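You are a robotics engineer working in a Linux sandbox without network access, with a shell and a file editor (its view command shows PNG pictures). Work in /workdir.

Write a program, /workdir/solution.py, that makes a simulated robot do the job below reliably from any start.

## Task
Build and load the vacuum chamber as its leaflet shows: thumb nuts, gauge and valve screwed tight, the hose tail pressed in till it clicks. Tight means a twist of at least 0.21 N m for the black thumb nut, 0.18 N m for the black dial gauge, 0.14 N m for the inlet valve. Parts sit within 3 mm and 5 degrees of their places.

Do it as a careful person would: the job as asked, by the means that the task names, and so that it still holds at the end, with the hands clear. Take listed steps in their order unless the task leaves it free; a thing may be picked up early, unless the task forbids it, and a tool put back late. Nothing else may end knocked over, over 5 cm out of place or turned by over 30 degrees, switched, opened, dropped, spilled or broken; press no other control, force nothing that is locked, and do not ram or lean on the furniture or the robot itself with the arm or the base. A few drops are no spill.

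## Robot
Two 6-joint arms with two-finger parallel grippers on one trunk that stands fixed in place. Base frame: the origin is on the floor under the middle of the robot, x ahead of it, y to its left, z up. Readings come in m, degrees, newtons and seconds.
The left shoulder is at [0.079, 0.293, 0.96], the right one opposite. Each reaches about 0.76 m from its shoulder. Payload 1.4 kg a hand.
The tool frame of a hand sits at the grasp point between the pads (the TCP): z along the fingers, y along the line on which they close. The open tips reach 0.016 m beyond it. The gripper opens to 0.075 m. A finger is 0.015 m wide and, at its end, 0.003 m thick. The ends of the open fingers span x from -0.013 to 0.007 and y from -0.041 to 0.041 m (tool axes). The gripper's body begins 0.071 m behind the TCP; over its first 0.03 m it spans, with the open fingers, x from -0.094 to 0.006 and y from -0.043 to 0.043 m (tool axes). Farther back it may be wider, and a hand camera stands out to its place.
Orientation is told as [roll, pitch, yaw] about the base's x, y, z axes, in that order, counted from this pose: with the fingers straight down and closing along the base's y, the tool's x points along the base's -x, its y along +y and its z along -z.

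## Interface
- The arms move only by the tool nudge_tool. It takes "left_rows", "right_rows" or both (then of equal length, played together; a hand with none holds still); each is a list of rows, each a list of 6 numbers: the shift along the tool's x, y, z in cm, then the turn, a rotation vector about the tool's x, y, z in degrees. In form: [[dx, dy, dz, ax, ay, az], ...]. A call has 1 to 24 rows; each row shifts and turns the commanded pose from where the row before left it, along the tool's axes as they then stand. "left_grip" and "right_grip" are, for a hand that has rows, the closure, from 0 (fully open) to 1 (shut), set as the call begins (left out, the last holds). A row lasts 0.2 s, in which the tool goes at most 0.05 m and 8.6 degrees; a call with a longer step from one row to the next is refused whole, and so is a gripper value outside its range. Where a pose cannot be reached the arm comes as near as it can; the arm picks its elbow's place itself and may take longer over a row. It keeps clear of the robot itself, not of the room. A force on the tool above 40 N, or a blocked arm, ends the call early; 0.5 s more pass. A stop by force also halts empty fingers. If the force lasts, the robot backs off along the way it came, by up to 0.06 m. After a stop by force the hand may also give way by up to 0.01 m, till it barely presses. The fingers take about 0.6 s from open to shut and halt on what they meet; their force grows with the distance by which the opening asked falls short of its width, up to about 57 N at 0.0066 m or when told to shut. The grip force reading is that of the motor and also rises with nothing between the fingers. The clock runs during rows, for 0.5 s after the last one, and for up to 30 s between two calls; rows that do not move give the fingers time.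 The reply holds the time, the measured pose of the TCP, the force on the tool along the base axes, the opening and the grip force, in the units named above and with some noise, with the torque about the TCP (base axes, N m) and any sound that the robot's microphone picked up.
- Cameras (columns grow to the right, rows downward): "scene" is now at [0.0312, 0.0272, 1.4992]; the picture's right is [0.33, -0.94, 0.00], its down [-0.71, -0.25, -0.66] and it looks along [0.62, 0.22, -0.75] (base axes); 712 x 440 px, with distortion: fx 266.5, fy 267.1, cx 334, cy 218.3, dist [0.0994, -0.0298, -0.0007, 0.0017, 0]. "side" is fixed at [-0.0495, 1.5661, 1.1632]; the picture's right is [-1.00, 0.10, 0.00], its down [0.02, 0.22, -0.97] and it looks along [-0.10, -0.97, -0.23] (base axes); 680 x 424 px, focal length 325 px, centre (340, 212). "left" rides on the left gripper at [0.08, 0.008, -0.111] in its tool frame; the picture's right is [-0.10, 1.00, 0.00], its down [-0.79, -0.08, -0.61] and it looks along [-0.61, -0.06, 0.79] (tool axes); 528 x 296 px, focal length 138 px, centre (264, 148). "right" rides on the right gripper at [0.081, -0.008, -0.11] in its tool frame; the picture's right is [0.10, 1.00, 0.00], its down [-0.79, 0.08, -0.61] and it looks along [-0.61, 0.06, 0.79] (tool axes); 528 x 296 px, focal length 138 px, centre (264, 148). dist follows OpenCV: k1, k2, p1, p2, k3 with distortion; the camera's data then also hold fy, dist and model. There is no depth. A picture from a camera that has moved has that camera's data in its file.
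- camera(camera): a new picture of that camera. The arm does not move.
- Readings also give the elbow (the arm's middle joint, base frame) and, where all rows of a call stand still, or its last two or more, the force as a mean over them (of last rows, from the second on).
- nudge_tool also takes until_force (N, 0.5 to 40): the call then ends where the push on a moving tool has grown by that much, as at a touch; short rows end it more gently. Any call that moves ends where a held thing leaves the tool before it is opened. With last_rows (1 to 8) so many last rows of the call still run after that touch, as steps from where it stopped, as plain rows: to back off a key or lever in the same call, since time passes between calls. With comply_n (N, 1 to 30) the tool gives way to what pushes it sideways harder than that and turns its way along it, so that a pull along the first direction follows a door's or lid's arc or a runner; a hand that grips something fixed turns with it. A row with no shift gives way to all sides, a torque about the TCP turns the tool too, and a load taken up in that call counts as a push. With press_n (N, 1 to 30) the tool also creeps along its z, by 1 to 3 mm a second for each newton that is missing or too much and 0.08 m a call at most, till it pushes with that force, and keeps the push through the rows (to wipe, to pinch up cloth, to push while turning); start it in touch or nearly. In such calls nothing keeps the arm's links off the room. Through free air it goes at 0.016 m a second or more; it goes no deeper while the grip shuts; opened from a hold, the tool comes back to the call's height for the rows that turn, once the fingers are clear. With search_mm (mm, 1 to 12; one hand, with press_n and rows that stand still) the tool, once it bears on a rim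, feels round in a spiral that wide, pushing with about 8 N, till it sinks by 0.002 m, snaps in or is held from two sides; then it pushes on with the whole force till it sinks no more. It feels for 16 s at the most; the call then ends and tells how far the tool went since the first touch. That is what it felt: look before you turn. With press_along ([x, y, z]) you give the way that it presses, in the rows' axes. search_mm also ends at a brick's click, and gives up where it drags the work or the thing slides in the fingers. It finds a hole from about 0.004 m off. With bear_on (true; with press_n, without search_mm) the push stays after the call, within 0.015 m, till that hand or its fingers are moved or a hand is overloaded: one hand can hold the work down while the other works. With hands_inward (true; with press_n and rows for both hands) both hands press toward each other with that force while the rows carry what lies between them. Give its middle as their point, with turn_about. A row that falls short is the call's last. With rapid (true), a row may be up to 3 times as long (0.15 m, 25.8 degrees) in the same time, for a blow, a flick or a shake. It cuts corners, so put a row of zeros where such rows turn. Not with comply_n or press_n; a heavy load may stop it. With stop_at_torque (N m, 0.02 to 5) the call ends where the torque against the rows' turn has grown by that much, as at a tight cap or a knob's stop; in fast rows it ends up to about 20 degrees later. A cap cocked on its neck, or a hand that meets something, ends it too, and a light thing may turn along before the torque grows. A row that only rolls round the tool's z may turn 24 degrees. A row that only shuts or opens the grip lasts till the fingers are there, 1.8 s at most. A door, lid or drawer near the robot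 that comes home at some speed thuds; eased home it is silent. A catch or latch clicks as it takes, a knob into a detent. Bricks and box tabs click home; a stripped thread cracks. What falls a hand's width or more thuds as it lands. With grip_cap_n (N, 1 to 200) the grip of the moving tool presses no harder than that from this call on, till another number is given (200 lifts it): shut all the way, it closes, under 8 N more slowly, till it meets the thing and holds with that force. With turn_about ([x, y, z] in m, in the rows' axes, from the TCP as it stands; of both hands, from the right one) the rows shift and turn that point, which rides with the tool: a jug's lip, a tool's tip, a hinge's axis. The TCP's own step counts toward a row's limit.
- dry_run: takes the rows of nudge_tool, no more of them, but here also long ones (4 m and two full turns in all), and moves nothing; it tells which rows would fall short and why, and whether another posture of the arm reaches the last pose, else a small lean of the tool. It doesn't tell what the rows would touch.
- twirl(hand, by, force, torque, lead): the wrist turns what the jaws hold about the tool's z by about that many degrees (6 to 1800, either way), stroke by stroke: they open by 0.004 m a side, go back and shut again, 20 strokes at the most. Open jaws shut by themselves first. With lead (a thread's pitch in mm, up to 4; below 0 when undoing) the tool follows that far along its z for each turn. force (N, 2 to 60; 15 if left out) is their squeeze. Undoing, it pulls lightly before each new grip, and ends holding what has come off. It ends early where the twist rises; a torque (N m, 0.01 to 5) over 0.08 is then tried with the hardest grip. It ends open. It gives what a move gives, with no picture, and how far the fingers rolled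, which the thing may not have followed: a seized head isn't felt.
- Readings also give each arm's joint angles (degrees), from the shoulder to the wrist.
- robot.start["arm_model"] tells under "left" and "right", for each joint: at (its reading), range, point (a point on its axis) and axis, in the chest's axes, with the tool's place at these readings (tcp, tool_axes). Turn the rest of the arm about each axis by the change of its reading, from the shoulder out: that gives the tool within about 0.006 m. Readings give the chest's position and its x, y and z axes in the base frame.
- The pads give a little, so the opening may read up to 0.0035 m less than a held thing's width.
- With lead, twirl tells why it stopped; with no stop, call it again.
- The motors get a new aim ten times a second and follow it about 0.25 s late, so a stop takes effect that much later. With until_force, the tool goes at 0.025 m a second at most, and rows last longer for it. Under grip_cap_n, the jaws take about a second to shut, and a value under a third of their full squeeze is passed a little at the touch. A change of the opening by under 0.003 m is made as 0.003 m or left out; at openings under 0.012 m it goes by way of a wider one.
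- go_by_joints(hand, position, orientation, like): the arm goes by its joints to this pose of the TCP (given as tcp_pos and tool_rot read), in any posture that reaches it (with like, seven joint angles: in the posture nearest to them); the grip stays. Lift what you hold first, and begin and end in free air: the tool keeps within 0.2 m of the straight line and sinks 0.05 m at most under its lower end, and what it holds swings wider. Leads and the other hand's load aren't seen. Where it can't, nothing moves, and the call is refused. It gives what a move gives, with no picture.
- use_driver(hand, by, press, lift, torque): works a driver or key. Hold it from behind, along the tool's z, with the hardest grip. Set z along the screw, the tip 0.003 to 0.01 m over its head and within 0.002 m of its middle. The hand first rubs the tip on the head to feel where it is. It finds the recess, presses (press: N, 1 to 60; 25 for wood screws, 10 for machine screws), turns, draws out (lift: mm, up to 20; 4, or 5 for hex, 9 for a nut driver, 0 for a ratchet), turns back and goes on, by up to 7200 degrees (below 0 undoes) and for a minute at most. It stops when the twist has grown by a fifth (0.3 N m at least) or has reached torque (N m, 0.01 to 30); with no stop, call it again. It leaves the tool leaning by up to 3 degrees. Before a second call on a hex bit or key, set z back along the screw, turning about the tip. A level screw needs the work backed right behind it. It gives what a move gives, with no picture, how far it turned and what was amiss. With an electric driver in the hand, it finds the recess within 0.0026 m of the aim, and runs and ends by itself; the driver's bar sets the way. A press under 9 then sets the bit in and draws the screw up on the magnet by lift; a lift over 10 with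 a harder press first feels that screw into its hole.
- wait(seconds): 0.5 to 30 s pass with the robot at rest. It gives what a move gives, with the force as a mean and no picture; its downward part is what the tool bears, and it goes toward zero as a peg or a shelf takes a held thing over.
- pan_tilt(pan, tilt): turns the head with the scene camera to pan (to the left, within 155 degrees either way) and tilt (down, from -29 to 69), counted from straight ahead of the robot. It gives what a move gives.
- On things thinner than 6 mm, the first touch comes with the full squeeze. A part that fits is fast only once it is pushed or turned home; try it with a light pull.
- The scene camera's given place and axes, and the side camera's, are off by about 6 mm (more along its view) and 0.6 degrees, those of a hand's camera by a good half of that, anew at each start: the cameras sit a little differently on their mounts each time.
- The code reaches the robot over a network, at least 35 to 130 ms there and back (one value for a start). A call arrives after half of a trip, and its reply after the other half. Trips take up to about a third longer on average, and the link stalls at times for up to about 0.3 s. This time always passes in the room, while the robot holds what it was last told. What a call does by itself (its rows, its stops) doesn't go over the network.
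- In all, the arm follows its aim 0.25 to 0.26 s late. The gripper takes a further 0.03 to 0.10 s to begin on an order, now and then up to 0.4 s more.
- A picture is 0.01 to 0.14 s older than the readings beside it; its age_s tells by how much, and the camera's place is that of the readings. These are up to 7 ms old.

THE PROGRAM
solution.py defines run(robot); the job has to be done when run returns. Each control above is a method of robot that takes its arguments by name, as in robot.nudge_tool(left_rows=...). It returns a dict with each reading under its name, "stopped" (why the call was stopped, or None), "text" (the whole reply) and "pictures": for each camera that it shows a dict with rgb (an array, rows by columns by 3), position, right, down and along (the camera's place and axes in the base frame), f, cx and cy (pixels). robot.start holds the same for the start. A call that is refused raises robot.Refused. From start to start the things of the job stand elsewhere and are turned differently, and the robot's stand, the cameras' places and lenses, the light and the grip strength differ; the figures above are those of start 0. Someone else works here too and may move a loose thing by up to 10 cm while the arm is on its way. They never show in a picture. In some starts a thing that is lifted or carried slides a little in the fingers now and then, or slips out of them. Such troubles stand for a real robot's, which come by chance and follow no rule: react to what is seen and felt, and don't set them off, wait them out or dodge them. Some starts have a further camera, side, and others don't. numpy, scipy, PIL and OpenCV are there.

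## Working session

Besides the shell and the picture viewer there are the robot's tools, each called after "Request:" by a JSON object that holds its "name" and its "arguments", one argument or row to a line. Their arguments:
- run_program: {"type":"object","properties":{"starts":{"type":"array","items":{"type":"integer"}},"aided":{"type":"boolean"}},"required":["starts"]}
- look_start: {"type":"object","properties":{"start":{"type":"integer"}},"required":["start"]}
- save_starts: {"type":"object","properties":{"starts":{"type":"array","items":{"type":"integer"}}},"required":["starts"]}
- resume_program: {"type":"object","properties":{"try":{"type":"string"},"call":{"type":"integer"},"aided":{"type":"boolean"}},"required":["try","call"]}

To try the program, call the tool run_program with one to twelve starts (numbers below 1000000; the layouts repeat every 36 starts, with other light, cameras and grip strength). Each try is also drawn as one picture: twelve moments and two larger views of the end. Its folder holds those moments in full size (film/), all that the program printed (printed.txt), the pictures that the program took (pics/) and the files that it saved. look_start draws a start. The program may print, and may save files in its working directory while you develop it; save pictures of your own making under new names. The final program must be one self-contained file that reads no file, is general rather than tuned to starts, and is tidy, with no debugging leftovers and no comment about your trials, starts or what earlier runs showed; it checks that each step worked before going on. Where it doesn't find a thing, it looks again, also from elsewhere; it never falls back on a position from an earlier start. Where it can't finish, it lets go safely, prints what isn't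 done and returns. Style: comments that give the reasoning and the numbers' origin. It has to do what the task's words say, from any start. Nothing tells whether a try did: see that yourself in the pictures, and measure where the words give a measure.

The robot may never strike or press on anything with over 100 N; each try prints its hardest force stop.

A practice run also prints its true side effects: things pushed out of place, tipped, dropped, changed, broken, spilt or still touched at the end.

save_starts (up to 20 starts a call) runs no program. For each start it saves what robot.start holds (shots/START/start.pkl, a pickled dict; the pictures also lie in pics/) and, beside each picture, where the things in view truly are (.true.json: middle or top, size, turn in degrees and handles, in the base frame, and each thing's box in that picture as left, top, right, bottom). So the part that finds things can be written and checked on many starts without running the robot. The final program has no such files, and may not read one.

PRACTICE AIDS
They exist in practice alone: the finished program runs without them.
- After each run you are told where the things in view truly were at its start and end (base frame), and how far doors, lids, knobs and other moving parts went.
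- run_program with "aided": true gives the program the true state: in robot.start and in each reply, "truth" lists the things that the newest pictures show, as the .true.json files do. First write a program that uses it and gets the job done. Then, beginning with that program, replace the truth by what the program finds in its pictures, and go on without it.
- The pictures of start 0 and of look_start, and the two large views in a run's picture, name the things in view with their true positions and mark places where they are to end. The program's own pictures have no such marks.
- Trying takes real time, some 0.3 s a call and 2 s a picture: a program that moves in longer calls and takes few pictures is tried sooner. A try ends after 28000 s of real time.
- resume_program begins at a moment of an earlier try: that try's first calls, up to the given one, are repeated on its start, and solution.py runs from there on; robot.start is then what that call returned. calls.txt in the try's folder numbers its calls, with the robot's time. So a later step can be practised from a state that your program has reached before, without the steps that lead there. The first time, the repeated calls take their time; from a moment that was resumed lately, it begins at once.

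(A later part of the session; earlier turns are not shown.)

```bash
cd /workdir && cat src/k_handling.py
```

```text
# ---------------------------------------------------------------------------
# Handling: taking a part, bringing it over its place under both hands' cameras, setting it in.
# ---------------------------------------------------------------------------

SQUEEZE = {"ring": 8, "washer": 40, "cradle": 20, "black gasket": 20, "red gasket": 20, "nut": 40,
           "sinker": 35, "gauge": 35, "valve": 35, "tube": 45}  # N; the rest take the full grip
FULL_SQUEEZE = 200
LIFT, HOVER = 26 * MM, 13 * MM
APPROACH = {"base": 40 * MM, "tube": 42 * MM}  # the fingers' way down, where it is longer than LIFT
NO_OFFSET = np.zeros(6)


def nearest_turn(T, like, symmetry):
    """T turned about its own axis, as its symmetry allows, to lie as near as it can to `like`."""
    angle = yaw_of(inverse(T) @ like)
    return T @ flat(yaw=angle - (wrapped(angle, 2 * np.pi / symmetry) if symmetry else 0))


def pushing(*forces):
    return [np.r_[force, 0, 0, 0] for force in forces]


class Seat:
    """Where a part goes: `at` in the target's axes. Heights over that, in mm: `entry`, where it first meets
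    what guides it; `rise`, from where it comes straight down; `drop`, where it is let go. It has `play` to
    each side, and its yaw matters as much as it moves a point at `lever`. It comes from `aside` of a neighbour,
    and on its way down it `passes` closely round a part."""

    def __init__(self, target, at, entry, rise, play, lever=0, drop=0, aside=0 * EX, passes=None):
        self.target, self.expected, self.at = target, target.T, pose(at=np.array(at) * MM)
        self.entry, self.rise, self.play, self.lever, self.drop = np.array([entry, rise, play, lever, drop]) * MM
        self.aside, self.passes, self.eyes = aside * MM, passes, []  # the last: the hands whose cameras see it

    @property
    def place(self):
        return self.target.T @ self.at

    def facing(self, T, arm):
        """T turned as near to the held part as the seat allows."""
        return nearest_turn(T, arm.part, arm.held.symmetry if self.lever else 0)


class Handling(Seeking):
    # ----- taking

    def on_table(self, thing, T=None):
        """The end of a plan at which a part lies now, or would lie at T."""
        there = thing if T is None else Thing(thing.kind, T)
        poses = [there.T] if toppled(there.T) else thing.alike(there.T)
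        return poses, APPROACH.get(thing.kind, LIFT), SIDE_ROOM, self.standing([thing]) + [there]

    def find_again(self, thing, arm, doubt=8 * MM, seen=None):
        """Look at a part from nearby; returns its pose as this arm reads it, which was `seen` last time."""
        view, correction = self.look(arm), np.eye(4)
        if thing.on_tray or thing.fitted:  # a small part's own outline tells its distance poorly
            correction, seen = self.anchored(view, self.one("tray" if thing.on_tray else "base")), None
        T = thing.T if seen is None else seen
        fit = self.sight(view, thing, T, doubt, *((0.1, 0.2) if thing.on_tray else (1.2, 5)))
        note("  sight", thing.kind, (fit.T[:3, 3] - thing.T[:3, 3]) * 1000, yaw_of(fit.T @ inverse(thing.T)) / DEG, fit.match, fit.seen)  #dev
        if fit.seen > 0.2:  # else it is hidden from here, and the grip will tell
            # A part that was moved a little still matches by up to 0.5.
            if fit.match < (0.35 if thing.sought or thing.on_tray or thing.fitted else 0.55) * thing.plainness:
                raise Missing(thing)
            self.set_pose(thing, fit.T)
            T = fit.T
        T = inverse(correction) @ T
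        return turned(pose(thing.T[:3, :3], T[:3, 3]), yaw_of(T @ inverse(thing.T)) * EZ)

    def reach_for(self, plan, thing, side_room=SIDE_ROOM, find=None):
        """Bring the open fingers round a part; returns its pose in the tool's axes."""
        arm, held_at = plan.arm, inverse(thing.T) @ plan.poses[0] @ plan.grip.T
        way = upright_ways(arm, thing.T @ held_at, APPROACH.get(thing.kind, LIFT))
        self.make_room(arm, way)
        arm.set_opening(plan.grip.span + 2 * side_room)
        self.go(arm, way[-1])
        T = find() if find else self.find_again(thing, arm, (25 if thing.kind in PAINT else 10) * MM)
        arm.move(arm.hover(T @ held_at, 10 * MM, aside=3.5 * MM), 0.01)
        goal = (find() if find else self.find_again(thing, arm, seen=T)) @ held_at
        arm.trim(goal, side_room / 10, 25 * MM * (thing.kind == "blank"))  # its pocket keeps a blank from turning
        if 0 < plan.grip.tip < 1 * MM:  # a thin part on a bare top: the fingertips have to rest on that
            arm.swing_to(goal[2, 3] + 3 * MM)
            arm.dip(goal[2, 3] - 5 * MM)
            goal[2, 3] = arm.tool[2, 3] + plan.grip.tip
        else:
            arm.swing_to(goal[2, 3])
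        note("  at grasp", (arm.tool[:3, 3] - goal[:3, 3]) * 1000, turn_vector(arm.tool @ inverse(goal)) / DEG)  #dev
        if norm(arm.tool[:3, 3] - goal[:3, 3]) > 6 * MM:
            raise Failed(f"the fingers do not get round the {thing.kind}")
        return inverse(arm.tool) @ goal @ inverse(plan.grip.T)

    def close_on(self, arm, thing, grip):
        arm.grip(0, grip_cap_n=SQUEEZE.get(thing.kind, FULL_SQUEEZE))
        note("  opening", arm.opening * 1000, arm.reading("finger_force"))  #dev
        # The pads give by up to 3.5 mm; a curved wall reads 2 mm thicker than it is.
        if not max(grip.width - 4 * MM, 1 * MM) < arm.opening < grip.width + 4 * MM:
            raise Failed(f"the fingers closed to {arm.opening / MM:.1f} mm on the {thing.kind}")

    def take(self, plan, thing):
        arm, grip, in_hand = plan.arm, plan.grip, self.reach_for(plan, thing)
        self.close_on(arm, thing, grip)
        if thing.on_tray:  # a strained hand would jam the part in its pocket
            arm.rest()
        in_hand[1, 3] -= apply(in_hand, grip.T[:3, 3])[1]  # the closing fingers centre the part between them
        arm.held, arm.in_hand, arm.as_taken, arm.grasp = thing, in_hand, in_hand, grip
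        thing.taken_from = thing.T, thing.on_tray
        thing.on_tray = thing.fitted = thing.sought = False
        arm.rise(LIFT)
        self.check_hold(arm, [self.look(arm)], 0.03)

    def check_hold(self, arm, views, margin, correction=np.eye(4)):
        """See how the part sits in the fingers; a change has to match better by `margin`.

        Between the pads a part can only slide, and swing about the line of grip.
        """
        thing, tool = arm.held, correction @ arm.tool
        if not arm.holds:
            raise Failed(f"the {thing.kind} has left the fingers")
        line, scale = tool[:3, 1], np.repeat([MM, DEG], 3)
        level = unit(np.cross(line, EZ))
        pads = pose(np.column_stack([level, line, np.cross(level, line)]), apply(tool, 10 * MM * EZ))
        own = inverse(tool @ arm.as_taken) @ pads
        to_part = np.kron(np.eye(2), own[:3, :3])
        to_part[:3, 3:] = np.cross(own[:3, 3], own[:3, :3].T).T
        spread = np.diag([2, 1.5, 2, 3, 5, 3] if arm.grasp.rough else [2, 0.5, 2, 0.5, 1.5, 0.7])
        sight = unit(apply(inverse(pads), views[0].T[:3, 3]) * [1, 0, 1])
        if len(views) == 1 and thing.kind in ("washer", "ring", "nut"):  # a small outline tells little of its distance
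            spread[:3, :3] -= 1.7 * np.outer(sight, sight)
        steps = np.vstack([spread[::2, ::2]] + [(*far * sight[::2], 0) for far in (3, 6) if len(views) > 1])
        spread = to_part * scale @ spread

        def best(slips, prior=None):
            starts = [pads @ nudged(scale * [x, 0, z, 0, swing, 0]) @ inverse(pads) @ tool @ arm.in_hand
                      for x, z, swing in slips]
            return max((self.fit(views, thing, spread @ spread.T, start if prior is None else prior,
                                 (3, 2, 1.5, 1.5), start) for start in starts), key=lambda fit: fit.odds)

        fit = best([(0, 0, 0), *steps, *-steps], tool @ arm.as_taken)
        if fit.match < 0.45:
            far = best(itertools.product([0], (0, -5, -10), (-24, -16, -8, 0, 8, 16, 24)))
            if far.match > fit.match + 0.12:
                fit, arm.as_taken = far, inverse(tool) @ far.T
                note("    SLID")  #dev
        kept = self.fit(views, thing, [0.01] * 6, tool @ arm.in_hand, (1.5,))
        change = inverse(pads) @ fit.T @ inverse(tool @ arm.in_hand) @ pads  #dev
        note("    held", change[:3, 3] * 1000, turn_vector(change) / DEG, fit.match, kept.match, fit.seen, arm.opening * 1000)  #dev
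        if max(fit.match, kept.match) < 0.2 * thing.plainness and fit.seen > 0.4:
            raise Failed(f"the {thing.kind} is not seen in the fingers")
        margin = 0.3 if thing.kind in ("washer", "tube") else margin  # what lies behind easily passes for their edges
        if fit.match > max(kept.match + margin, 0.3 * thing.plainness):
            arm.in_hand = inverse(tool) @ fit.T

    # ----- lining up

    def in_seat(self, thing, seat):
        """The end of a plan at which a part is let go in its seat."""
        poses = thing.alike(lifted(seat.place, seat.drop), any_turn=not seat.lever)
        return poses, seat.rise - seat.drop, SEAT_ROOM, self.standing([thing])

    def carry(self, arm, seat):
        """Bring the held part over its seat, turned as suits the way it now sits in the fingers."""
        thing, actual = arm.held, copy.copy(arm.grasp)
        actual.T, actual.cost = inverse(arm.in_hand), -20
        plan = best_plan([arm], thing, [self.in_seat(thing, seat)], [actual, arm.grasp])
        if not plan.arm:
            raise Failed(f"the {thing.kind} can't be set in with this grip")
        mouth = lifted(plan.poses[0], seat.entry - seat.drop)
        way = upright_ways(arm, mouth @ plan.grip.T, seat.rise - seat.entry)
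        tops = arm.chain.solve(np.array([shifted(arm.chain.tool(way[-1]), k * seat.aside) for k in (0, 1, 2)]))
        roomy = arm.room(tops) > DEG
        roomy[roomy] = Space(arm, self.standing()).clearance(tops[roomy], arm.opening) > 4 * MM
        self.make_room(arm, way)
        self.go(arm, tops[max(np.flatnonzero(roomy), default=0)], 0.02)
        foot = apply(mouth, thing.corners[::max(len(thing.corners) // 12, 1)] * [1, 1, 0.3])
        other, camera = self.other(arm), arm.chain.tool(way[0]) @ arm.mount
        by_feel = seat.target.kind == "rod"
        seat.eyes = [arm, other] if not by_feel and self.watch(other, foot, camera, way) else [arm]
        self.come_over(arm, seat, self.sight_seat(arm, seat, [arm]))
        checkpoint(self, "over " + thing.kind)  #dev

    def pass_over(self, arm, gate):
        """Lower the tube through a pose where it clears the sinker's corners by only 7 mm."""
        arm.move(arm.hover(gate, 10 * MM))
        arm.trim(gate, 1.2 * MM)
        arm.swing_to(gate[2, 3] - 3 * MM)
        note("    gate", (arm.part - gate)[:3, 3] * 1000)  #dev
        arm.move(lifted(gate, -25 * MM) @ inverse(arm.in_hand), 0.005)

    def come_over(self, arm, seat, goal):
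        """Go to hover over a pose of the held part, by stages: a part that lands on something presses only lightly."""
        if seat.passes and arm.part[2, 3] > seat.passes.T[2, 3] + 15 * MM:
            self.pass_over(arm, lifted(goal, seat.passes.T[2, 3] + 12 * MM - goal[2, 3]))
        start, end = arm.tool, shifted(arm.hover(goal, HOVER), seat.aside)
        heights = [start[2, 3] - 40 * MM] * bool(seat.aside.any() and start[2, 3] - end[2, 3] > 50 * MM)
        for height in heights + [end[2, 3]]:
            arm.move(shifted(end, (start - end)[:3, 3] * (height - end[2, 3]) / max(start[2, 3] - end[2, 3], MM)), 0.006)
            if arm.tool[2, 3] > height + 12 * MM:
                raise Failed(f"the {arm.held.kind} meets something on its way down")

    def sight_seat(self, arm, seat, eyes):
        """See how the held part and its seat lie; returns the seat's mouth as the arm reads it."""
        snapshot(self, seat, eyes)  #dev
        views, target, base = [self.look(hand) for hand in eyes], seat.target, self.one("base")
        correction = [self.anchored(view, base) for view in views][0]
        if target is not base:
            others = self.hiding(target, *[t for t in (base, self.one("lid")) if target.kind in ("rod", "port")])
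            spread = np.array([1, 1, 0.5, 0.3, 0.3, 1]) * len(views) / 2
            fit = Fit(views, target.solids, seat.expected, spread, others, (2.5, 2, 1.5, 1.5))
            note("    target", (fit.T[:3, 3] - seat.expected[:3, 3]) * 1000, fit.match, fit.seen)  #dev
            target.T = fit.T if fit.match > 0.3 and fit.seen > 0.6 else target.T
        if seat.passes and len(views) > 1 and not (seat.passes.sought or self.sits(seat.passes, views)):
            raise Missing(seat.passes)
        # Against the steel lid a single picture is faint: it has to speak clearly for a change.
        self.check_hold(arm, views, 0.15 if len(views) == 1 else 0, correction)
        return seat.facing(inverse(correction) @ lifted(seat.place, seat.entry), arm)

    def line_up(self, arm, seat, offset=NO_OFFSET, within=0.3 * MM):
        """Bring the held part to a few millimetres over its seat's mouth, shifted and turned by `offset`."""
        for _ in range(7):
            mouth = self.sight_seat(arm, seat, seat.eyes)
            goal = shifted(turned(mouth, offset[3:]), offset[:3])
            miss, above = arm.landing_miss(goal), arm.part[2, 3] - goal[2, 3]
            askew = tilt_of(inverse(goal) @ arm.landing(goal))
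            note("    miss", miss[:2] * 1000, miss[2] / DEG, "askew", askew / DEG, "above", above * 1000)  #dev
            wide = min(norm(miss[:2]), norm(miss[:2] + seat.aside[:2])) > 6 * MM
            if wide or abs(miss[2]) > 3 * DEG or askew > 2.5 * DEG or not 0.5 * MM < above < 2 * HOVER:
                self.come_over(arm, seat, goal)
            elif above < 8 * MM and norm(miss * [1, 1, seat.lever]) < 3 * MM:
                arm.trim(goal, max(within, seat.play / 3), seat.lever)
                return mouth
            # The wrist lifts the part as it steps outward, and lowers it as it steps inward.
            if arm.landing_miss(goal)[:2] @ unit(goal[:2, 3] - arm.chain.root[:2]) > 2 * MM:
                arm.swing_to(goal[2, 3] + 5 * MM)
            arm.trim(goal, 0.8 * MM, seat.lever)
            arm.swing_to(goal[2, 3] + 5 * MM)
        raise Failed(f"the {arm.held.kind} does not come to rest over its seat")

    # ----- setting in and letting go

    def peck_in(self, arm, seat, pecks=9):
        """Sink the part into the mouth, and return that. While it lands on the rim, try where the hole most likely is.

        The hole is sought among guesses (x, y, z, yaw). The cameras place it to about 0.5 mm, now and then to 1.2;
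        a single camera is less sure along its line of sight, and there the rim's height tells how far off it was.
        """
        depth, scale, count = min(7 * MM, seat.entry - seat.drop), np.array([1, 1, seat.lever]), 900
        sight = unit(arm.part[:3, 3] - (arm.tool @ arm.mount)[:3, 3]) * (2.0 if len(seat.eyes) == 1 else 0.5)
        guesses = (self.random.normal(size=(count, 4)) * self.random.choice([0.5, 0.5, 1.2], (count, 1))
                   + np.outer(self.random.normal(size=count), np.r_[sight, 0])) * MM / arm.held.plainness
        holes, rims, offset = guesses[:, [0, 1, 3]] * [1, 1, 0.6 * (seat.lever > 0)], [], NO_OFFSET
        odds, near = np.ones(count), np.exp(-cdist(holes, holes, "sqeuclidean") / (2 * seat.play ** 2))
        for _ in range(pecks):
            mouth = self.line_up(arm, seat, offset)
            at, rim = -arm.landing_miss(mouth) * scale, np.median(rims) if rims else 0.3 * MM
            deep = min(rim, 0.3 * MM) + 0.6 * depth
            for beyond in (5 * MM, depth + 2 * MM, depth + 6 * MM):
                arm.dip(mouth[2, 3] - beyond)
                under = mouth[2, 3] - arm.part[2, 3]
                if under > deep or -(0.8 if rims else 2) * MM < under - rim < 1 * MM:
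                    break
            note("    under", under * 1000, "at", at * 1000, (arm.part - mouth)[:2, 3] * 1000)  #dev
            if under > deep:
                return mouth
            rims.append(under)
            odds *= 1 - 0.8 * np.exp(-(norm(holes - at) / seat.play) ** 4)
            # The wrist and the pads give by about 0.3 mm under a peck.
            level = np.exp(-0.5 * ((np.median(rims[:3]) - 0.3 * MM + guesses[:, 2]) / (0.6 * MM)) ** 2) + 0.01
            x, y, yaw = holes[np.argmax(near @ (odds * level))] / np.maximum(scale, 1e-6)
            offset = np.array([x, y, 0, 0, 0, yaw])
            arm.swing_to(mouth[2, 3] - min(under, 0) + 4.5 * MM)
        return None

    def hook_on(self, arm, seat, back):
        """Thread a washer or a nut on its rod, from `back` mm short of it, and return the seat's mouth.

        Tipped, it lets the edge of the rod's end reach into its hole even if it is 2 mm off. Drawing the hole's
        wall against the rod then centres it, and there it is levelled.
        """
        space = Space(arm, self.standing())

        def ease(tip):  # drawn away from the robot, it slides more readily
            q = arm.chain.solve(turned(lifted(arm.part, -HOVER), tip) @ inverse(arm.in_hand))
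            return min(arm.room(q) / DEG, 8) - 2 * np.nan_to_num(space.crowding(q, arm.opening)) - 5 * tip @ arm.tool[:3, 1]

        tip = max((way * 17 * DEG * unit(arm.tool[:3, 1] * [1, 1, 0]) for way in (1, -1)), key=ease)
        ahead = unit(np.cross(EZ, tip))  # the side that is raised
        arm.move(shifted(turned(arm.part, tip), -back * MM * ahead) @ inverse(arm.in_hand), 0.015)
        mouth = self.line_up(arm, seat, np.r_[-back * MM * ahead, tip], 0.7 * MM)
        arm.dip(mouth[2, 3] - 4 * MM)
        if arm.part[2, 3] > mouth[2, 3] + 1.5 * MM:
            arm.dip(mouth[2, 3] - 5 * MM)
        def tell(label):  #dev
            d = (arm.part - mouth)[:3, 3] * 1000  #dev
            note("    hook", label, np.array([d @ ahead, d @ unit(tip), d[2]]), "tip", tip @ arm.tool[:3, 1] / DEG, arm.reading("contact_force"))  #dev
        tell("touch")  #dev
        touch, point, force = arm.part[:3, 3], arm.in_hand[:3, 3], -2 * EZ
        if abs(touch[2] - mouth[2, 3]) > 3.3 * MM:  # whatever it rests on, that is not the rod's end
            return None
        for pull in (2.5, 4, 6):
            last, force = force, pull * ahead - 2 * EZ
            arm.move(shifted(arm.tool, 3 * MM * ahead - MM * EZ), 0.001, push=pushing(last, force), at=point)
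            tell(f"swept{pull}")  #dev
            gone = arm.part[:3, 3] - touch
            if gone @ ahead > 11 * MM:
                return None
            if gone[2] < -2.5 * MM:
                break
        level = pose(mouth[:3, :3], arm.part[:3, 3] - 3 * MM * EZ)
        arm.move(level @ inverse(arm.in_hand), 0.012, push=pushing(force, 2.5 * (ahead - EZ), -2 * EZ), at=point)
        tell("level")  #dev
        level = arm.part[:3, 3]
        if touch[2] - level[2] < 3.5 * MM:
            return None
        arm.move(shifted(arm.tool, -3 * MM * ahead), push=pushing(-2 * EZ, -2 * ahead), at=point)
        tell("tug")  #dev
        return mouth if (level - arm.part[:3, 3]) @ ahead < 7 * MM else None  # beside the rod it comes away

    def lower(self, arm, seat, mouth):
        """Go on down from the mouth, harder while the part sticks; tells whether it got there."""
        goal, point = lifted(mouth, seat.drop - seat.entry), arm.in_hand[:3, 3]
        for force in (1 if seat.drop else 2, 3, 5):
            arm.move(goal @ inverse(arm.in_hand), 0.003, push=pushing(0 * EZ, -force * EZ), at=point)
            short = arm.part[:3, 3] - goal[:3, 3]
            note("    down", short * 1000, turn_vector(arm.part @ inverse(goal)) / DEG)  #dev
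            if short[2] < 2.5 * MM:
                break
        return short[2] < 2.5 * MM and norm(short[:2]) < seat.play + 4.5 * MM

    def set_in(self, arm, seat):
        if seat.drop >= seat.entry:  # the fingers can't follow it in, but it has play enough to fall into place
            mouth = self.line_up(arm, seat)
            return arm.swing_to(mouth[2, 3])
        over = arm.tool
        for back in (4, 7.5, 1, 5.5, None) if seat.target.kind == "rod" else [None]:
            mouth = self.hook_on(arm, seat, back) if back else self.peck_in(arm, seat)
            if mouth is not None and self.lower(arm, seat, mouth):
                return None
            arm.rise(over[2, 3] - arm.tool[2, 3])
            arm.move(over)
        raise Failed(f"the {arm.held.kind} does not go into its seat")

    def let_go(self, arm, T, rise, side_room):
        thing, width = arm.held, arm.grasp.width
        arm.rest()
        arm.grip(width + 2 * side_room)
        thing.T, arm.held = T, None
        arm.rise(rise)

    def sits(self, thing, views):
        """Whether a part that was built in is seen in its place."""
        starts = [shifted(thing.T, 2 * MM * way) for way in (0 * EZ, EZ, EX, -EX, EY, -EY)]
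        fit = max((self.fit(views, thing, (1, 1, 1.5, 1.5, 1.5, 3), reaches=(3, 2, 1.5, 1.5), start=start)
                   for start in starts), key=lambda fit: fit.match)
        note("  SITS", thing.kind, (fit.T - thing.T)[:3, 3] * 1000, turn_vector(fit.T @ inverse(thing.T)) / DEG, fit.match, fit.seen)  #dev
        return fit.match > 0.45 * thing.plainness and norm((fit.T - thing.T)[:3, 3]) < 4.5 * MM

    def sight_ring(self, ring, arm):
        """A ring's place in its port as this arm reads it, and how far beside that it lies: NaN if it isn't there."""
        view, port = self.look(arm), lifted(ring.T, RECESS * MM)
        correction = self.anchored(view, self.one("base"))
        collar = Fit([view], SHAPES["collar"][0], port, (2, 2, 2, 0.3, 0.3, 0.1), reaches=(3, 2, 1.5, 1.5))
        T = shifted(ring.T, (collar.T - port)[:3, 3] * (collar.match > 0.4))
        fit = max((self.fit([view], ring, (3, 3, 0.7, 5, 5, 0.1), lifted(T, MM), (2, 1.5, 1.5), shifted(T, start))
                   for start in grid([-2, 0, 2], [-2, 0, 2], 1) * MM), key=lambda fit: fit.odds)
        note("  RING", (fit.T - T)[:3, 3] * 1000, fit.match, (T - ring.T)[:3, 3] * 1000, collar.match)  #dev
        return inverse(correction) @ T, (fit.T - T)[:2, 3] * (1 if fit.match > 0.45 else np.nan)

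    def centre_ring(self, ring, arm):
        """A screw would wedge a ring that has caught on the rim of its recess into the hole. So the fingers
        close round the recess, to the ring's width, and push it in. Tells whether the ring is on its port."""
        for tip in (1, 0.3, 1.7, 0.6):  # mm over the rim; the hand's height is known no better than these differ
            off = self.sight_ring(ring, arm)[1]
            if not norm(off) > 1.4 * MM:  # in the recess it measures up to 1.1 mm
                return norm(off) >= 0
            poses = [flat(*ring.T[:3, 3], np.arctan2(off[1], off[0]) + yaw * DEG) for yaw in (0, -20, 20, 160, 180, 200)]
            grips = [Grip((0, 0), 0, lean, 20, RECESS + tip, RECESS + tip + 2) for lean in LEANS]
            plan = best_plan(self.arms, ring, [(poses, LIFT, 5 * MM, self.standing([ring]))], grips)
            if plan.arm:
                arm = plan.arm
                note("  PUSH", arm.side, plan.cost, plan.grip.lean / DEG)  #dev
                self.reach_for(plan, ring, 5 * MM, lambda: self.sight_ring(ring, arm)[0])
                arm.grip(20 * MM)
                arm.grip(28 * MM)
                arm.rise(LIFT)
        return norm(self.sight_ring(ring, arm)[1]) < 3 * MM
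```

```bash
cd /workdir && cat src/n_job.py src/j_grips.py
```

```text
# ---------------------------------------------------------------------------
# The job, in the leaflet's order.
# ---------------------------------------------------------------------------

ORDER = (["black gasket", "cradle"] + ["blank"] * 3 + ["sinker", "tube", "red gasket", "lid"] + ["washer"] * 3
         + ["nut"] * 3 + ["ring"] * 2 + ["valve", "gauge", "tail"])
TROUBLES = Failed, ValueError, IndexError  # the last two: a reckoning that has no answer, as for an empty picture
TAIL_CATCH = 2.5 * MM  # over its seat, the hose tail stands on its catch


class Job(Screwing):
    def seat_for(self, kind):
        """The next seat for a part of this kind, on what has been built so far."""
        base, done = self.one("base"), sum(thing.fitted for thing in self.all(kind))
        if kind == "blank":  # the far pocket first: the hand then has no blank to reach over
            cradle = self.one("cradle")
            taken = [blank.T[:3, 3] for blank in self.all(kind) if blank.fitted]
            pockets = {x: apply(cradle.T, x * MM * EX) for x in POCKETS}
            x = max((x for x, at in pockets.items() if all(norm(at - other) > 12 * MM for other in taken)),
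                    key=lambda x: reach_to(self.arms[1], pockets[x]))
            away = sum((unit((pockets[x] - at) * [1, 1, 0]) for at in taken if norm(pockets[x] - at) < 36 * MM), 0 * EX)
            return Seat(cradle, (x, 0, 4), entry=16, rise=105, play=0.55, lever=10, aside=5.5 * away)
        if kind in ("washer", "nut"):
            rod = Thing("rod", base.T @ pose(at=np.r_[RODS[2 - done], ROD_TOP] * MM))
            down, drop = (23, 4.5) if kind == "washer" else (21, 9.5)
            return Seat(rod, (0, 0, -down), entry=down, rise=45, play=0.45, drop=drop)
        if kind in ("ring", *PORTS):
            port = Thing("port", self.one("lid").T @ pose(at=np.r_[PORTS.get(kind) or [*PORTS.values()][done], 16] * MM))
            if kind == "ring":
                return Seat(port, (0, 0, -RECESS), entry=3.3, rise=30, play=1, drop=3.3)
            return Seat(port, (0, 0, 2.7 if kind == "valve" else 2.1), entry=11, rise=35, play=0.5, drop=5)
        if kind == "tube":
            return Seat(base, (0, 0, 16.8), entry=9.5, rise=155, play=2.2, passes=self.one("sinker"))
        if kind == "red gasket":
            return Seat(self.one("tube"), (0, 0, 104), entry=6, rise=50, play=1)
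        if kind == "tail":
            return Seat(self.one("valve"), (0, 0, VALVE_TOP), entry=12, rise=35, play=0.5, drop=4.5)
        return {"black gasket": Seat(base, (0, 0, FLOOR), entry=13.6, rise=160, play=2, drop=15.5),
                "cradle": Seat(base, (0, 0, FLOOR), entry=8, rise=40, play=1, lever=35),
                "sinker": Seat(base, (0, 0, 90.8), entry=6, rise=30, play=1, lever=30),
                "lid": Seat(base, (0, 0, 131), entry=29, rise=45, play=0.5, lever=74)}[kind]

    # ----- mishaps

    def persist(self, thing, action, attempts=9):
        """Do something with a part; after a mishap, put things right and try again."""
        mishap = None
        for attempt in range(attempts):
            try:
                if mishap:
                    self.recover(thing, mishap, attempt)
                return action()
            except TROUBLES as failure:
                note("FAILED", failure if isinstance(failure, Failed) else "BUG " + traceback.format_exc())  #dev
                checkpoint(self, "failed " + thing.kind)  #dev
                mishap = failure
        raise mishap

    def withdraw(self, arm):
        """Open a hand that has lost its part, and lift the hand clear of the work."""
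        arm.realign()
        arm.rest()
        if arm.held and not arm.holds:
            thing, T, arm.held = arm.held, arm.part, None
            fell_back = norm((T - thing.taken_from[0])[:2, 3]) < 12 * MM
            thing.T, thing.on_tray = thing.taken_from if fell_back else (T, False)
        if not arm.held and arm.closure == 1:
            arm.grip(arm.opening + 10 * MM)
        middles, radii = arm_balls(arm, arm.q, arm.opening)
        over = norm((middles - self.one("base").T[:3, 3])[:, :2]) < BASE_RADIUS
        lack = np.max(TABLE + np.where(over, ROD_TOP + 20, 50) * MM - middles[:, 2] + radii)
        if lack > 0 or Space(arm, self.standing()).clearance(arm.q, arm.opening) < 10 * MM:
            arm.rise(max(lack, LIFT))

    def recover(self, thing, mishap, attempt):
        for arm in self.arms:
            self.withdraw(arm)
        arm = self.holder(thing)
        if isinstance(mishap, Missing):
            if arm and mishap.thing.fitted:  # that may have to be built in anew
                self.lay_by(arm)
            self.locate(mishap.thing)
        elif not arm and (attempt % 2 == 0 or not thing.fitted):
            self.locate(thing)
        elif arm and thing.kind not in STEMMED and attempt % (4 if thing.size[2] < 4 * MM else 2) == 0:
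            self.lay_by(arm)  # for a new grip; a thin part is hard to take up again

    def holder(self, thing):
        return next((arm for arm in self.arms if arm.held is thing), None)

    # ----- the steps

    def loading_cost(self, site):
        """How tight it would be between the rods, for the cradle and the blanks, with the base at a site."""
        trial, cost = copy.copy(self), 0
        trial.things = [Thing("base", pose(self.one("base").T[:3, :3], site))]
        for kind in ORDER[1:5]:
            seat = trial.seat_for(kind)
            part, arm = Thing(kind, seat.place), self.nearer_arm(self.one(kind))
            cost += min(best_plan([arm], part, [trial.in_seat(part, seat)]).cost, 8)
            trial.things.append(part)
            part.fitted = True
        return cost / 2

    def bring_base_near(self):
        base = self.one("base")
        sites = [(cost + self.loading_cost(site) + 20 * self.homeless(site), site)
                 for cost, site in itertools.islice(self.sites(), 12)]
        sites = sorted(sites, key=lambda site: site[0])[:5]
        site = min(sites, key=lambda site: site[0] + np.clip(self.drag_plan(site[1]).cost, 15, 75) / 12)[1]
        note("SITE", site)  #dev
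        for _ in range(3):
            self.clear_way(site)
            if norm(site - base.T[:3, 3]) > 15 * MM:
                self.drag_base(site)
        self.measure_base()

    def fetch(self, thing, seat):
        """Take a part with a grip that also suits its seat; where there is none, set it aside first."""
        for moves in range(6):
            plan = best_plan(self.arms, thing, [self.on_table(thing), self.in_seat(thing, seat)])
            # The cradle's thin wall is a poor hold, and a toppled part that stands well is better righted first.
            poor = plan.arm and thing.kind in ("cradle", "sinker", "nut") and (plan.grip.rough or plan.grip.width < 5 * MM)
            if plan.arm and (not poor or moves > 3):
                note("PLAN", thing.kind, plan.arm.side, plan.cost, plan.grip.lean / DEG, plan.grip.width * 1000)  #dev
                self.take(plan, thing)
                checkpoint(self, "took " + thing.kind)  #dev
                return plan.arm
            self.set_aside(thing, onward=[self.in_seat(thing, seat)])
        raise Failed(f"no way to bring the {thing.kind} to its place")

    def install(self, thing):
        seat = self.seat_for(thing.kind)
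        if seat.passes and not seat.passes.fitted:
            self.add(seat.passes.kind)
        slack = THREADS[thing.kind].way if thing.kind in THREADS else TAIL_CATCH * (thing.kind == "tail")
        home = nearest_turn(lifted(seat.place, slack), thing.T, thing.symmetry if seat.lever else 0)
        if (not self.holder(thing) and norm((thing.T - home)[:3, 3]) < 2.5 * MM
                and norm(turn_vector(thing.T @ inverse(home))) < 5 * MM / thing.size.max()):
            thing.T, thing.slack, thing.fitted = home, slack, True  # it has slipped from the fingers into its place
            return
        arm = self.holder(thing) or self.fetch(thing, seat)
        self.carry(arm, seat)
        self.set_in(arm, seat)
        self.link.heard()
        self.let_go(arm, seat.facing(lifted(seat.place, slack), arm), max(seat.rise - seat.drop, 0.03), SEAT_ROOM)
        thing.slack, thing.fitted, fell = slack, True, self.link.heard("thud")
        if thing.kind == "ring":
            seen, views = self.centre_ring(thing, arm), []
        else:
            views = [self.look(hand) for hand in seat.eyes]
            for view in views:
                with contextlib.suppress(Missing):
                    self.anchored(view, self.one("base"))
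            # A washer hardly shows against the lid; that it slid down its rod has to do.
            seen = thing.kind == "washer" or (not fell and self.sits(thing, views))
        if not seen:
            self.locate(thing)
        checkpoint(self, "done " + thing.kind)  #dev
        if not thing.fitted:
            raise Failed(f"the {thing.kind} has not stayed in its place")
        self.mind_tube(views)

    def mind_tube(self, views):
        """The tube stands as high as the hands travel, so it is sought at once if it is seen to be gone."""
        tube = self.one("tube")
        fits = (self.fit([view], tube, (5, 5, 3, 0.3, 0.3, 0.1), reaches=(3, 2, 1.5)) for view in views)
        if not tube.fitted and max((fit.match for fit in fits if fit.seen > 0.6), default=1) < 0.16:
            self.locate(tube)

    def build_in(self, thing, tighten=True):
        """Bring a part to its place unless it is there, and make it fast; returns how far a screw was turned."""
        if not thing.fitted:
            self.install(thing)
        if thing.kind == "tail":
            self.press_home(thing)
        return self.screw(thing, tighten) if thing.kind in THREADS else 0

    def tighten_nuts(self):
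        """Put the last nut on and go round, till each has held its twist since any was turned."""
        nuts, firm = sorted(self.all("nut"), key=lambda nut: nut.fitted), 0
        for nut in itertools.islice(itertools.cycle(nuts), 9):
            firm = 1 if self.persist(nut, lambda: self.build_in(nut)) > 45 * DEG else firm + 1
            if firm == len(nuts):
                return

    def add(self, kind):
        thing, *more = [thing for thing in self.all(kind) if not thing.fitted]
        if kind == "nut" and not more:
            self.tighten_nuts()
        else:  # the first nuts are only run down, so that the lid closes evenly
            self.persist(thing, lambda: self.build_in(thing, tighten=kind != "nut"))

    def steps(self):
        """What is to do, as (its name, the call that does it)."""
        return [("finding the parts", self.survey), ("base", lambda: self.persist(self.one("base"), self.bring_base_near))
                ] + [(kind, lambda kind=kind: self.add(kind)) for kind in ORDER]

    def finish(self):
        """Put down what a hand still holds, and take both hands clear."""
        for arm in self.arms:
            try:
                if self.all("base"):
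                    self.withdraw(arm)
                if arm.held:
                    self.lay_by(arm)
                self.park(arm)
            except TROUBLES as failure:
                print(f"The {arm.side} hand is not clear: {failure}.")


def run(robot):
    job = Job(robot)
    steps = job.steps()
    try:
        while steps:
            steps[0][1]()
            steps.pop(0)
        print("The chamber is built and loaded.")
    except TROUBLES as failure:
        print(f"Stopped: {failure}. Not done: {', '.join(name for name, _ in steps)}.")
    job.finish()


# ---------------------------------------------------------------------------
# Grips. The fingers close level on an upright part; the hand may lean about that line,
# which lengthens its reach. About 20 degrees suits the slant of the fingertips best.
# ---------------------------------------------------------------------------

PAD = np.array([(x, 0, z) for z in np.arange(-15, 16.1, 0.5) for x in np.arange(-9, 6.1, 0.5)
                if x > -6 - 1.1 * (16 - z)]) * MM
LEANS = np.array([0, 6, 12, 18, 24, 30, 36, 42, 47, 52]) * DEG
BOTH_WAYS = (0, 180)

# kind: [(where on the part, directions of closing, width there, height of the fingertips and of the
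#         top of the faces they grip, how much worse this grip is than the best)], in mm and degrees
PINCHES = {
    "base": [(45 * np.array([np.cos(a * DEG), np.sin(a * DEG)]), (a, a + 180), 2.6, 14.5, 25.6, 0)
             for a in range(0, 360, 10)],
    "black gasket": [((54.2, 0), BOTH_WAYS, 11.3, tip, 4, cost) for tip, cost in ((-1.5, 0), (0.9, 3))],
    "red gasket": [((53.3, 0), BOTH_WAYS, 13, 2, 10, 0)],
    "tube": [((51.4, 0), BOTH_WAYS, 5.2, 88, 110, 0)],
    "cradle": [((x, 0), (90,), 30, 10, 20, (x / 20) ** 2) for x in (-31, -20, 0, 20, 31)] + [
        ((x, 0), (0,), 2.4, 15.5, 20, 5) for x in (-36.3, 36.3)],
    "blank": [((0, 0), (0,), 20, 58, 80, 0), ((0, 0), (0,), 20, 66, 80, 1)],
    "sinker": [((0, 0), (90,), 30, 3, 12, 0)] + [((0, 0), range(0, 180, 15), 13, 14, 24, 1)],
    "lid": [(at, range(30, 360, 60), 26, 8, 16, 0) for at in PORTS.values()],
    "washer": [((0, 0), (0,), 22, -3.5, 2, 0), ((0, 0), (0,), 22, 0.9, 2.9, 8)],
    "nut": [((0, 0), (0,), 30, 3, 15, 0)],
    "ring": [((0, 0), (0,), 20, -1.5, 3, 0), ((0, 0), (0,), 20, 0.9, 3.9, 8)],
    "valve": [((0, 0), range(0, 360, 20), 19, 31.5, 43.7, 0)],
    "gauge": [((0, 0), (90, 270), 22, 40, 62, 0)],
    "tail": [((0, 0), (0,), 8, 13.5, 30, 0)],
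}
# Further pinches for a part that has toppled: (middle, line of closing, width)
GIRTHS = {"blank": [((0, 0, z), EX, 20) for z in (12, 40)], "gauge": [((0, 0, 42), EX, 52)],
          "cradle": [((x, 0, 10), EZ, 20) for x in (12, 32)],
          "sinker": [((22, y, 6), EZ, 12) for y in (-9, 9)] + [((28, 0, 6), EY, 30), ((0, 0, 23), EX, 13)],
          "nut": [((0, 0, 7.7), EZ, 15.4)], "valve": [((0, 0, 16.3), EZ, 54.7)], "tail": [((0, 0, 11), EZ, 44)]}
SIDE_ROOM, SEAT_ROOM = 8 * MM, 4 * MM  # between each open finger and the part: to take it, and to let it go
STEEPEST_PINCH = 0.65  # sine of its line's slope; any steeper, one finger is under the part


class Grip:
    """The tool's pose T in a part's axes, with the pads' touching part centred on `at`."""

    def __init__(self, at, across, lean, width, tip, top, cost=0.0):
        R = hand_axes(across - np.pi / 2, lean)
        pad = PAD @ R.T
        height = tip * MM - pad[:, 2].min()
        touching = pad[pad[:, 2] + height < top * MM].mean(0)
        self.T = pose(R, np.r_[np.array(at) * MM - touching[:2], height])
        self.lean, self.width, self.tip = lean, width * MM, tip * MM
        self.span = self.width  # what the fingers have to pass on their way down
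        self.cost, self.rough = cost + abs(lean - 20 * DEG) / (30 * DEG), False


def grips_for(kind):
    leans = [*LEANS, 60 * DEG, 68 * DEG] if kind == "tube" else LEANS  # on a lower part, the camera would meet the table
    return [Grip(at, across * DEG, lean, *rest) for at, directions, *rest in PINCHES[kind]
            for across in directions for lean in leans]


def toppled_grips(thing, T):
    """Grips on a part that lies at T, along those of its pinches that are not too steep.

    Taken with the hand leaned far back, it comes upright as the hand leans forward.
    """
    pinches = [(np.r_[at, (tip + top) / 2], turn(across * DEG * EZ)[:, 0], width, cost)
               for at, directions, width, tip, top, cost in PINCHES[thing.kind] for across in directions if across < 180]
    grips, seen = [], set()
    for U, (at, line, width, cost), way in itertools.product(
            thing.alike(T), pinches + [(*girth, 2) for girth in GIRTHS.get(thing.kind, [])], (1, -1)):
        line, side = way * U[:3, :3] @ line, unit(np.cross(EZ, way * U[:3, :3] @ line))
        frame = pose(np.column_stack([line, side, np.cross(line, side)]), apply(U, np.array(at) * MM))
        if abs(line[2]) < (STEEPEST_PINCH if thing.symmetry else 0.1) and frame.round(3).tobytes() not in seen:
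            seen.add(frame.round(3).tobytes())
            for lean, depth in itertools.product([*-LEANS[1:8], *LEANS], (3, 7)):
                grip = Grip((0, 0), 0, lean, width, -depth, depth, cost + 2 / depth + 3 * abs(line[2]))
                grip.T, grip.rough = inverse(T) @ frame @ grip.T, True
                grip.span += round(2 * abs(line[2])) * 14 * MM
                grips.append(grip)
    return grips


def upright_ways(arm, poses, rise):
    """Joint angles (..., 5, 6) along the straight way up from tool poses."""
    poses = np.repeat(poses[..., None, :, :], 5, -3)
    poses[..., 2, 3] += rise * np.array([0, 0.2, 0.45, 0.7, 1])
    return arm.chain.solve(poses)


def way_costs(space, poses, rise, opening):
    """How poor each tool pose is, with the way up from it: inf if it is unreachable or in something."""
    q = upright_ways(space.arm, poses, rise)
    room = space.arm.room(q).min(-1)
    costs = np.full(room.shape, np.inf)
    able = np.argwhere((room > 1.5 * DEG) & (np.abs(poses[..., 2, 1]) < STEEPEST_PINCH))
    for first in range(0, len(able), 100):
        some = tuple(able[first:first + 100].T)
        # Leaned farther than it ever has to for reach, the hand is hard to steer.
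        lean = np.arctan2(-poses[some][:, 2, 0], -poses[some][:, 2, 2])
        crowding = space.crowding(q[some], opening).max(-1) + (np.maximum(lean - LEANS[-1], 0) / (8 * DEG)) ** 2
        # The wrist's sideways joint is best near its middle: there its small steps move the tip level.
        sideways = (q[some][:, 0, 4] - 90 * DEG) / (35 * DEG)
        stretched = np.maximum(52 * DEG - q[some][:, 0, 2], 0) / (14 * DEG)  # a nearly straight elbow creeps
        costs[some] = np.where(crowding < 12, crowding + 8 * DEG / room[some] + sideways ** 2 + stretched ** 2, np.inf)
    return costs


def overhangs(things):
    """The room under the fitted lid: a hand can't come down into it."""
    rim = SHAPES["lid"][0][0].corners / MM
    return [Thing("overhang", t.T, [Prism(rim, (-130, 0))]) for t in things if t.kind == "lid" and t.fitted]


class Plan:
    """Which arm takes a part with which grip, and the part's pose at each end."""

    def __init__(self, cost, arm=None, grip=None, poses=None):
        self.cost, self.arm, self.grip, self.poses = cost, arm, grip, poses


def best_plan(arms, thing, ends, grips=None):
    """`ends` are (the poses that the part may have there, rise, room beside the fingers, things around)."""
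    first, best = ends[0][0][0], Plan(np.inf)
    grips = grips or (toppled_grips(thing, first) if toppled(first) else grips_for(thing.kind))
    for arm, span in itertools.product(arms, {grip.span for grip in grips}):
        some = [grip for grip in grips if grip.span == span]
        costs, chosen = np.array([grip.cost for grip in some]), []
        for poses, rise, side_room, things in ends:
            live, tools = costs < best.cost, np.array(poses) @ np.array([grip.T for grip in some])[:, None]
            each = np.full(tools.shape[:2], np.inf)
            each[live] = way_costs(Space(arm, things + overhangs(things)), tools[live], rise, span + 2 * side_room)
            costs, chosen = costs + each.min(1), chosen + [np.array(poses)[each.argmin(1)]]
        if costs.min() < best.cost:
            best = Plan(costs.min(), arm, some[costs.argmin()], [poses[costs.argmin()] for poses in chosen])
    return best
```

```bash
cd /workdir && cat src/i_cell.py
```

```text
# ---------------------------------------------------------------------------
# The robot at its table: looking, getting about, and keeping track of the things.
# ---------------------------------------------------------------------------

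# Places for the left hand's camera, mirrored for the right: TCP, then heading, lean and roll in degrees.
# They differ in every joint, so that each joint's offset shows, and stay 7 cm over the rods.
SURVEY = [((0.30, 0.42, 0.99), 5, 10, 0), ((0.47, 0.44, 0.98), -20, 30, 15), ((0.50, 0.22, 0.98), -25, 28, -20),
          ((0.36, 0.22, 0.98), -55, 20, -35), ((0.33, 0.13, 0.99), 10, 20, 25), ((0.45, 0.05, 0.99), -35, 42, 0),
          ((0.27, 0.26, 0.97), -30, 5, 10)]
PARKED = ((0.24, 0.56, 1.06), 55, 25, 0)  # out of the head camera's way
WORKSPACE = (0.15, -0.45), (0.92, 0.72)
HEAD_TURNS = [(4, 55), (22, 50), (-16, 50)]  # pan and tilt; the first shows the whole workspace
COUNTS = {"nut": 3}


class Missing(Failed):
    def __init__(self, thing):
        super().__init__(f"the {thing.kind} is not where it was")
        self.thing = thing


class Cell:
    def __init__(self, robot):
        self.link = Link(robot)
        self.arms = [Arm(self.link, side) for side in ("left", "right")]
        self.things, self.gains, self.head_error, self.random = [], {}, np.eye(4), np.random.default_rng(0)
        self.front = self.left_end = None  # the table's edges
        self.first_views = []

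    def all(self, kind):
        return [thing for thing in self.things if thing.kind == kind]

    def one(self, kind):
        return self.all(kind)[0]

    def other(self, arm):
        return self.arms[arm is self.arms[0]]

    def standing(self, but=()):
        return [t for t in self.things if t not in but and all(t is not arm.held for arm in self.arms)]

    # ----- getting about

    def posture(self, arm, place):
        at, *angles = place
        heading, lean, roll = np.array(angles) * DEG * [arm.chain.sign, 1, arm.chain.sign]
        return arm.chain.solve(pose(hand_axes(heading, lean, roll), np.array(at) * [1, arm.chain.sign, 1]))

    def go(self, arm, q, pace=0.03, may_park=True):
        """Go round the things with a wide margin; failing that, with the other arm parked, or with a narrow one.

        A load is kept well over the table, where it can be taken up again if it slips.
        """
        arm.realign()
        for margin in (0.018, 0.018, 0.008) if may_park else (0.018, 0.008):
            least_x = self.front + 0.08 if arm.held and margin > 0.01 else -np.inf
            path = Space(arm, self.standing(), self.other(arm)).route(arm.q, q, arm.opening, margin, least_x)
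            if path is not None:
                return arm.follow(arm.timed(path, pace))
            note("  no way", arm.side, margin)  #dev
            if may_park:
                self.park(self.other(arm))
        raise Failed(f"no clear way for the {arm.side} arm")

    def park(self, arm):
        q = self.posture(arm, PARKED)
        if norm(q - arm.q) > 10 * DEG:
            self.go(arm, q, 0.035, False)

    def make_room(self, arm, postures):
        """Park the other arm if it stands near these postures."""
        other = self.other(arm)
        if Space(other, [], arm, postures).clearance(other.q, other.opening) < 0.012:
            self.park(other)

    # ----- looking

    def look(self, arm=None):
        """A picture from a hand's camera, or else from the head's."""
        if arm:
            view = arm.look()
        else:
            view = View(self.link.call("camera", camera="scene")["pictures"]["scene"])
            view.T = view.T @ self.head_error
        view.balance(self.gains.get(arm.side if arm else "scene", np.ones(3)))
        view.hands = [(hand_solids(a.opening, a.chain.sign), a.tool) for a in self.arms if a is not arm]
        return view

    def look_over(self, turn_number=0):
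        for arm in self.arms:
            if not arm.held:
                self.park(arm)
        pan, tilt = HEAD_TURNS[turn_number]
        self.link.call("pan_tilt", pan=pan, tilt=tilt)
        return self.look()

    def hiding(self, *but):
        """The things that may stand between a camera and a part."""
        for arm in self.arms:
            if arm.held:
                arm.held.T = arm.part
        return [(t.solids, t.T) for t in self.things if t not in but and t.solids
                and any(norm(t.T[:2, 3] - b.T[:2, 3]) < 0.2 for b in but)]

    def fit(self, views, thing, spread, T=None, reaches=(4, 3, 2, 1.5, 1.5), start=None):
        return Fit(views, thing.solids, thing.T if T is None else T, spread, self.hiding(thing), reaches, start)

    def sight(self, view, thing, T, doubt, rise, yaw):
        """The best fit of a resting part that may lie up to `doubt` beside T, `rise` mm higher and `yaw` degrees round."""
        spread, fits = level_spread(T, (5, 5, rise, 0.4, 0.4, yaw)), []
        for start in (turned(T, way * yaw * DEG * EZ) for way in (0, 1, -1)):
            if all(fit.match < 0.6 * thing.plainness for fit in fits):
                outline = Outline(view, thing.solids, start, self.hiding(thing))
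                slides = [outline.best_slide(start, doubt)[0], 0 * EX] if len(outline.at) > 5 else [0 * EX]
                fits += [self.fit([view], thing, spread, shifted(start, by), (3, 3, 2, 1.5, 1.5)) for by in slides]
        return max(fits, key=lambda fit: fit.match)

    def set_pose(self, thing, T):
        """Take over a part's place and yaw, for it and all that is built on it or lies on it."""
        change = flat(*T[:2, 3], 0, yaw_of(T @ inverse(thing.T))) @ inverse(flat(*thing.T[:2, 3]))
        for other in self.things:
            if other is thing or {"base": other.fitted, "tray": other.on_tray}.get(thing.kind):
                other.T = change @ other.T

    def anchored(self, view, main):
        """Correct a view's pose so that it shows the base or the tray as known; returns the correction.

        In their places they match by 0.5 to 0.95.
        """
        parts = [t for t in self.things if (t.on_tray if main.kind == "tray" else t.fitted and t.kind == "lid")]
        solids, others, fits = joined(main, parts), self.hiding(main, *parts), []
        start = inverse(view.arm.corrections.get(main.kind, np.eye(4))) @ main.T
        spread = (3, 3, 3, 0.5, 0.5, 0.5) if main.kind == "base" else (5, 5, 2, 0.4, 0.4, 1.5)
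        for reaches in ((5, 4, 3, 2, 1.5, 1.5), (3, 2, 1.5, 1.5)):
            fits.append(Fit([view], solids, main.T, spread, others, reaches, start))
            start = pose(main.T[:3, :3], fits[0].T[:3, 3])  # the shiny rods can hold a fit at a wrong turn
        outline = Outline(view, solids, main.T, others)
        if max(fit.match for fit in fits) < 0.5 and len(outline.at) > 5:  # far out, an arm may be a centimetre off
            right, down = outline.best_shift(12)[0] / view.f
            start = view.T @ pose(turn((-down, right, 0))) @ inverse(view.T) @ main.T
            far = Fit([view], solids, main.T, spread, others, (3, 2, 1.5, 1.5), start)
            fits += [far] * all(far.match > fit.match + 0.15 for fit in fits)
        fit = max(fits, key=lambda fit: fit.match)
        correction = view.arm.corrections[main.kind] = main.T @ inverse(fit.T) if fit.match > 0.4 else np.eye(4)
        note("    anchor", view.arm.side, (fit.T[:3, 3] - main.T[:3, 3]) * 1000, turn_vector(fit.T @ inverse(main.T)) / DEG, fit.match, fit.seen)  #dev
        if fit.match < (0.3 if main.kind == "base" else 0.43) - 0.1 * main.sought and fit.seen > 0.3:
            raise Missing(main)
        view.T = correction @ view.T
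        return correction

    def watch(self, arm, points, camera, postures=None, steep=False, sought=None):
        """Put a hand's camera where it sees these points well, across the line of sight of another camera,
        and clear of the other arm in its postures. Tells whether it got there."""
        worker, middle, count = self.other(arm), points.mean(0), 6000
        around_z, up, far, aside, lean, roll = self.random.uniform(
            [-180 * DEG, 10 * DEG, 0.10, -60 * DEG, 20 * DEG, -25 * DEG],
            [180 * DEG, 50 * DEG, 0.32, 60 * DEG, 85 * DEG, 25 * DEG], (count, 6)).T
        up, lean = up + steep * 30 * DEG, lean - steep * 20 * DEG
        poses = np.tile(np.eye(4), (count, 1, 1))
        poses[:, :3, :3] = about(2, around_z + np.pi + aside) @ about(1, -lean) @ about(2, roll) @ FINGERS_DOWN
        poses[:, :3, 3] = (middle + far[:, None] * (about(2, around_z) @ about(1, -up))[..., 0]
                           - poses[:, :3, :3] @ arm.mount[:3, 3])
        q = np.vstack([arm.q, arm.chain.solve(poses)])
        stay = np.arange(len(q)) == 0
        able = arm.room(q) > 3 * DEG
        q, stay = q[able], stay[able]
        cameras = arm.chain.tool(q) @ arm.mount
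        seen = (points - cameras[:, None, :3, 3]) @ cameras[:, :3, :3]
        slopes = seen[..., :2] / np.maximum(seen[..., 2:], 0.01)
        # The picture spans slopes of 1.9 by 1.07; its own fingers fill the half with y over 0.
        inside = (np.abs(slopes[..., 0]) < 1.7) & (slopes[..., 1] > -0.98) & (slopes[..., 1] < -0.08)
        sight, other_sight = (unit(middle - T[..., :3, 3]) for T in (cameras, camera))
        merit = inside.mean(1) ** 2 * norm(np.cross(sight, other_sight)) / (norm(seen.mean(1)) + 0.05) * (1 + 0.3 * stay)
        some = np.argsort(-merit)[:500]
        clearance = Space(arm, self.standing(), worker, postures).clearance(q[some], arm.opening)
        some = some[clearance > 0.015][:80]
        tool = worker.tool if postures is None else worker.chain.tool(postures[0])
        hiding = [(hand_solids(worker.opening, worker.chain.sign), tool)] + [
            (t.solids, t.T) for t in self.standing([sought])
            if t.kind in ("base", "tray", "lid", "gauge", "valve", "blank", "sinker") and norm(t.T[:2, 3] - middle[:2]) < 0.25]
        for k in some:
            merit[k] *= unhidden(points, cameras[k, :3, 3], hiding).mean()
        for k in sorted(some, key=lambda k: -merit[k])[:5]:
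            try:
                note("  watch", merit[k], stay[k], (cameras[k, :3, 3] - middle) * 1000)  #dev
                if not stay[k]:
                    self.go(arm, q[k], may_park=False)
                return bool(merit[k] > 0.3)
            except Failed:
                continue
        return False

    # ----- the first look round

    def survey(self):
        # Until the things are found, all up to the rods' height counts as taken.
        self.things = [Thing("unknown", np.eye(4), [box((170, 900), (-900, 900), (700, 915))])]
        views = [self.look_over()]
        for arm in self.arms:
            for place in SURVEY:
                self.go(arm, self.posture(arm, place), 0.035)
                views.append(self.look(arm))
            self.park(arm)
        self.take_stock(views)

    def take_stock(self, views):
        for arm in (None, *self.arms):
            own = [view for view in views if view.arm is arm]
            gains = wood_gains(own, grid(np.arange(0.36, 0.66, 0.01), np.arange(-0.1, 0.5, 0.01), TABLE))
            self.gains[arm.side if arm else "scene"] = gains
            for view in own:
                view.balance(gains)
        calibration = Calibration(self.arms, views)
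        self.head_error = calibration.head_error
        self.find_parts(views)
        level = [thing for thing in self.things if thing.kind not in ("tube", "tray")]
        calibration.level(level, [TABLE + PAINT[thing.kind][0] * MM for thing in level])
        self.head_error = calibration.head_error
        for thing in self.things:
            T = flat(*thing.T[:2, 3], TABLE + PAINT[thing.kind][0] * MM, yaw_of(thing.T))
            thing.T = Fit(nearest_views(views, T), thing.solids, T, (6, 6, 0.3, 0.05, 0.05, 3), self.hiding(thing),
                          reaches=(5, 4, 3, 2, 1.5, 1.5)).T
        tray, gasket = self.one("tray"), self.one("black gasket")
        self.things += [*tray_parts(tray), Thing("battens", flat(*gasket.T[:2, 3], TABLE)), Thing("clutter", tray.T)]
        self.first_views, (self.front, self.left_end) = views, table_edges(views[0])

    def find_parts(self, views):
        front, left_end = table_edges(views[0])
        found, table = [], ((front, WORKSPACE[0][1]), (WORKSPACE[1][0], left_end))
        for kind in PAINT:
            count = COUNTS.get(kind, 1)
            known = found + [part for tray in found if tray.kind == "tray" for part in tray_parts(tray)]
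            fits = search(views, kind, *table, known, count)
            for turn_number in range(1, len(HEAD_TURNS)):
                if len(fits) < count:
                    fits = search([self.look_over(turn_number)] + views[1:], kind, *table, known, count)
            for view in views[1:]:
                if len(fits) < count:
                    fits += search([view] + [v for v in views if v is not view], kind, *table,
                                   known + [Thing(kind, fit.T) for fit in fits], count - len(fits))
            if len(fits) < count:
                raise Failed(f"the {kind} was not found")
            found += [Thing(kind, fit.T) for fit in fits]
        self.things = found
```

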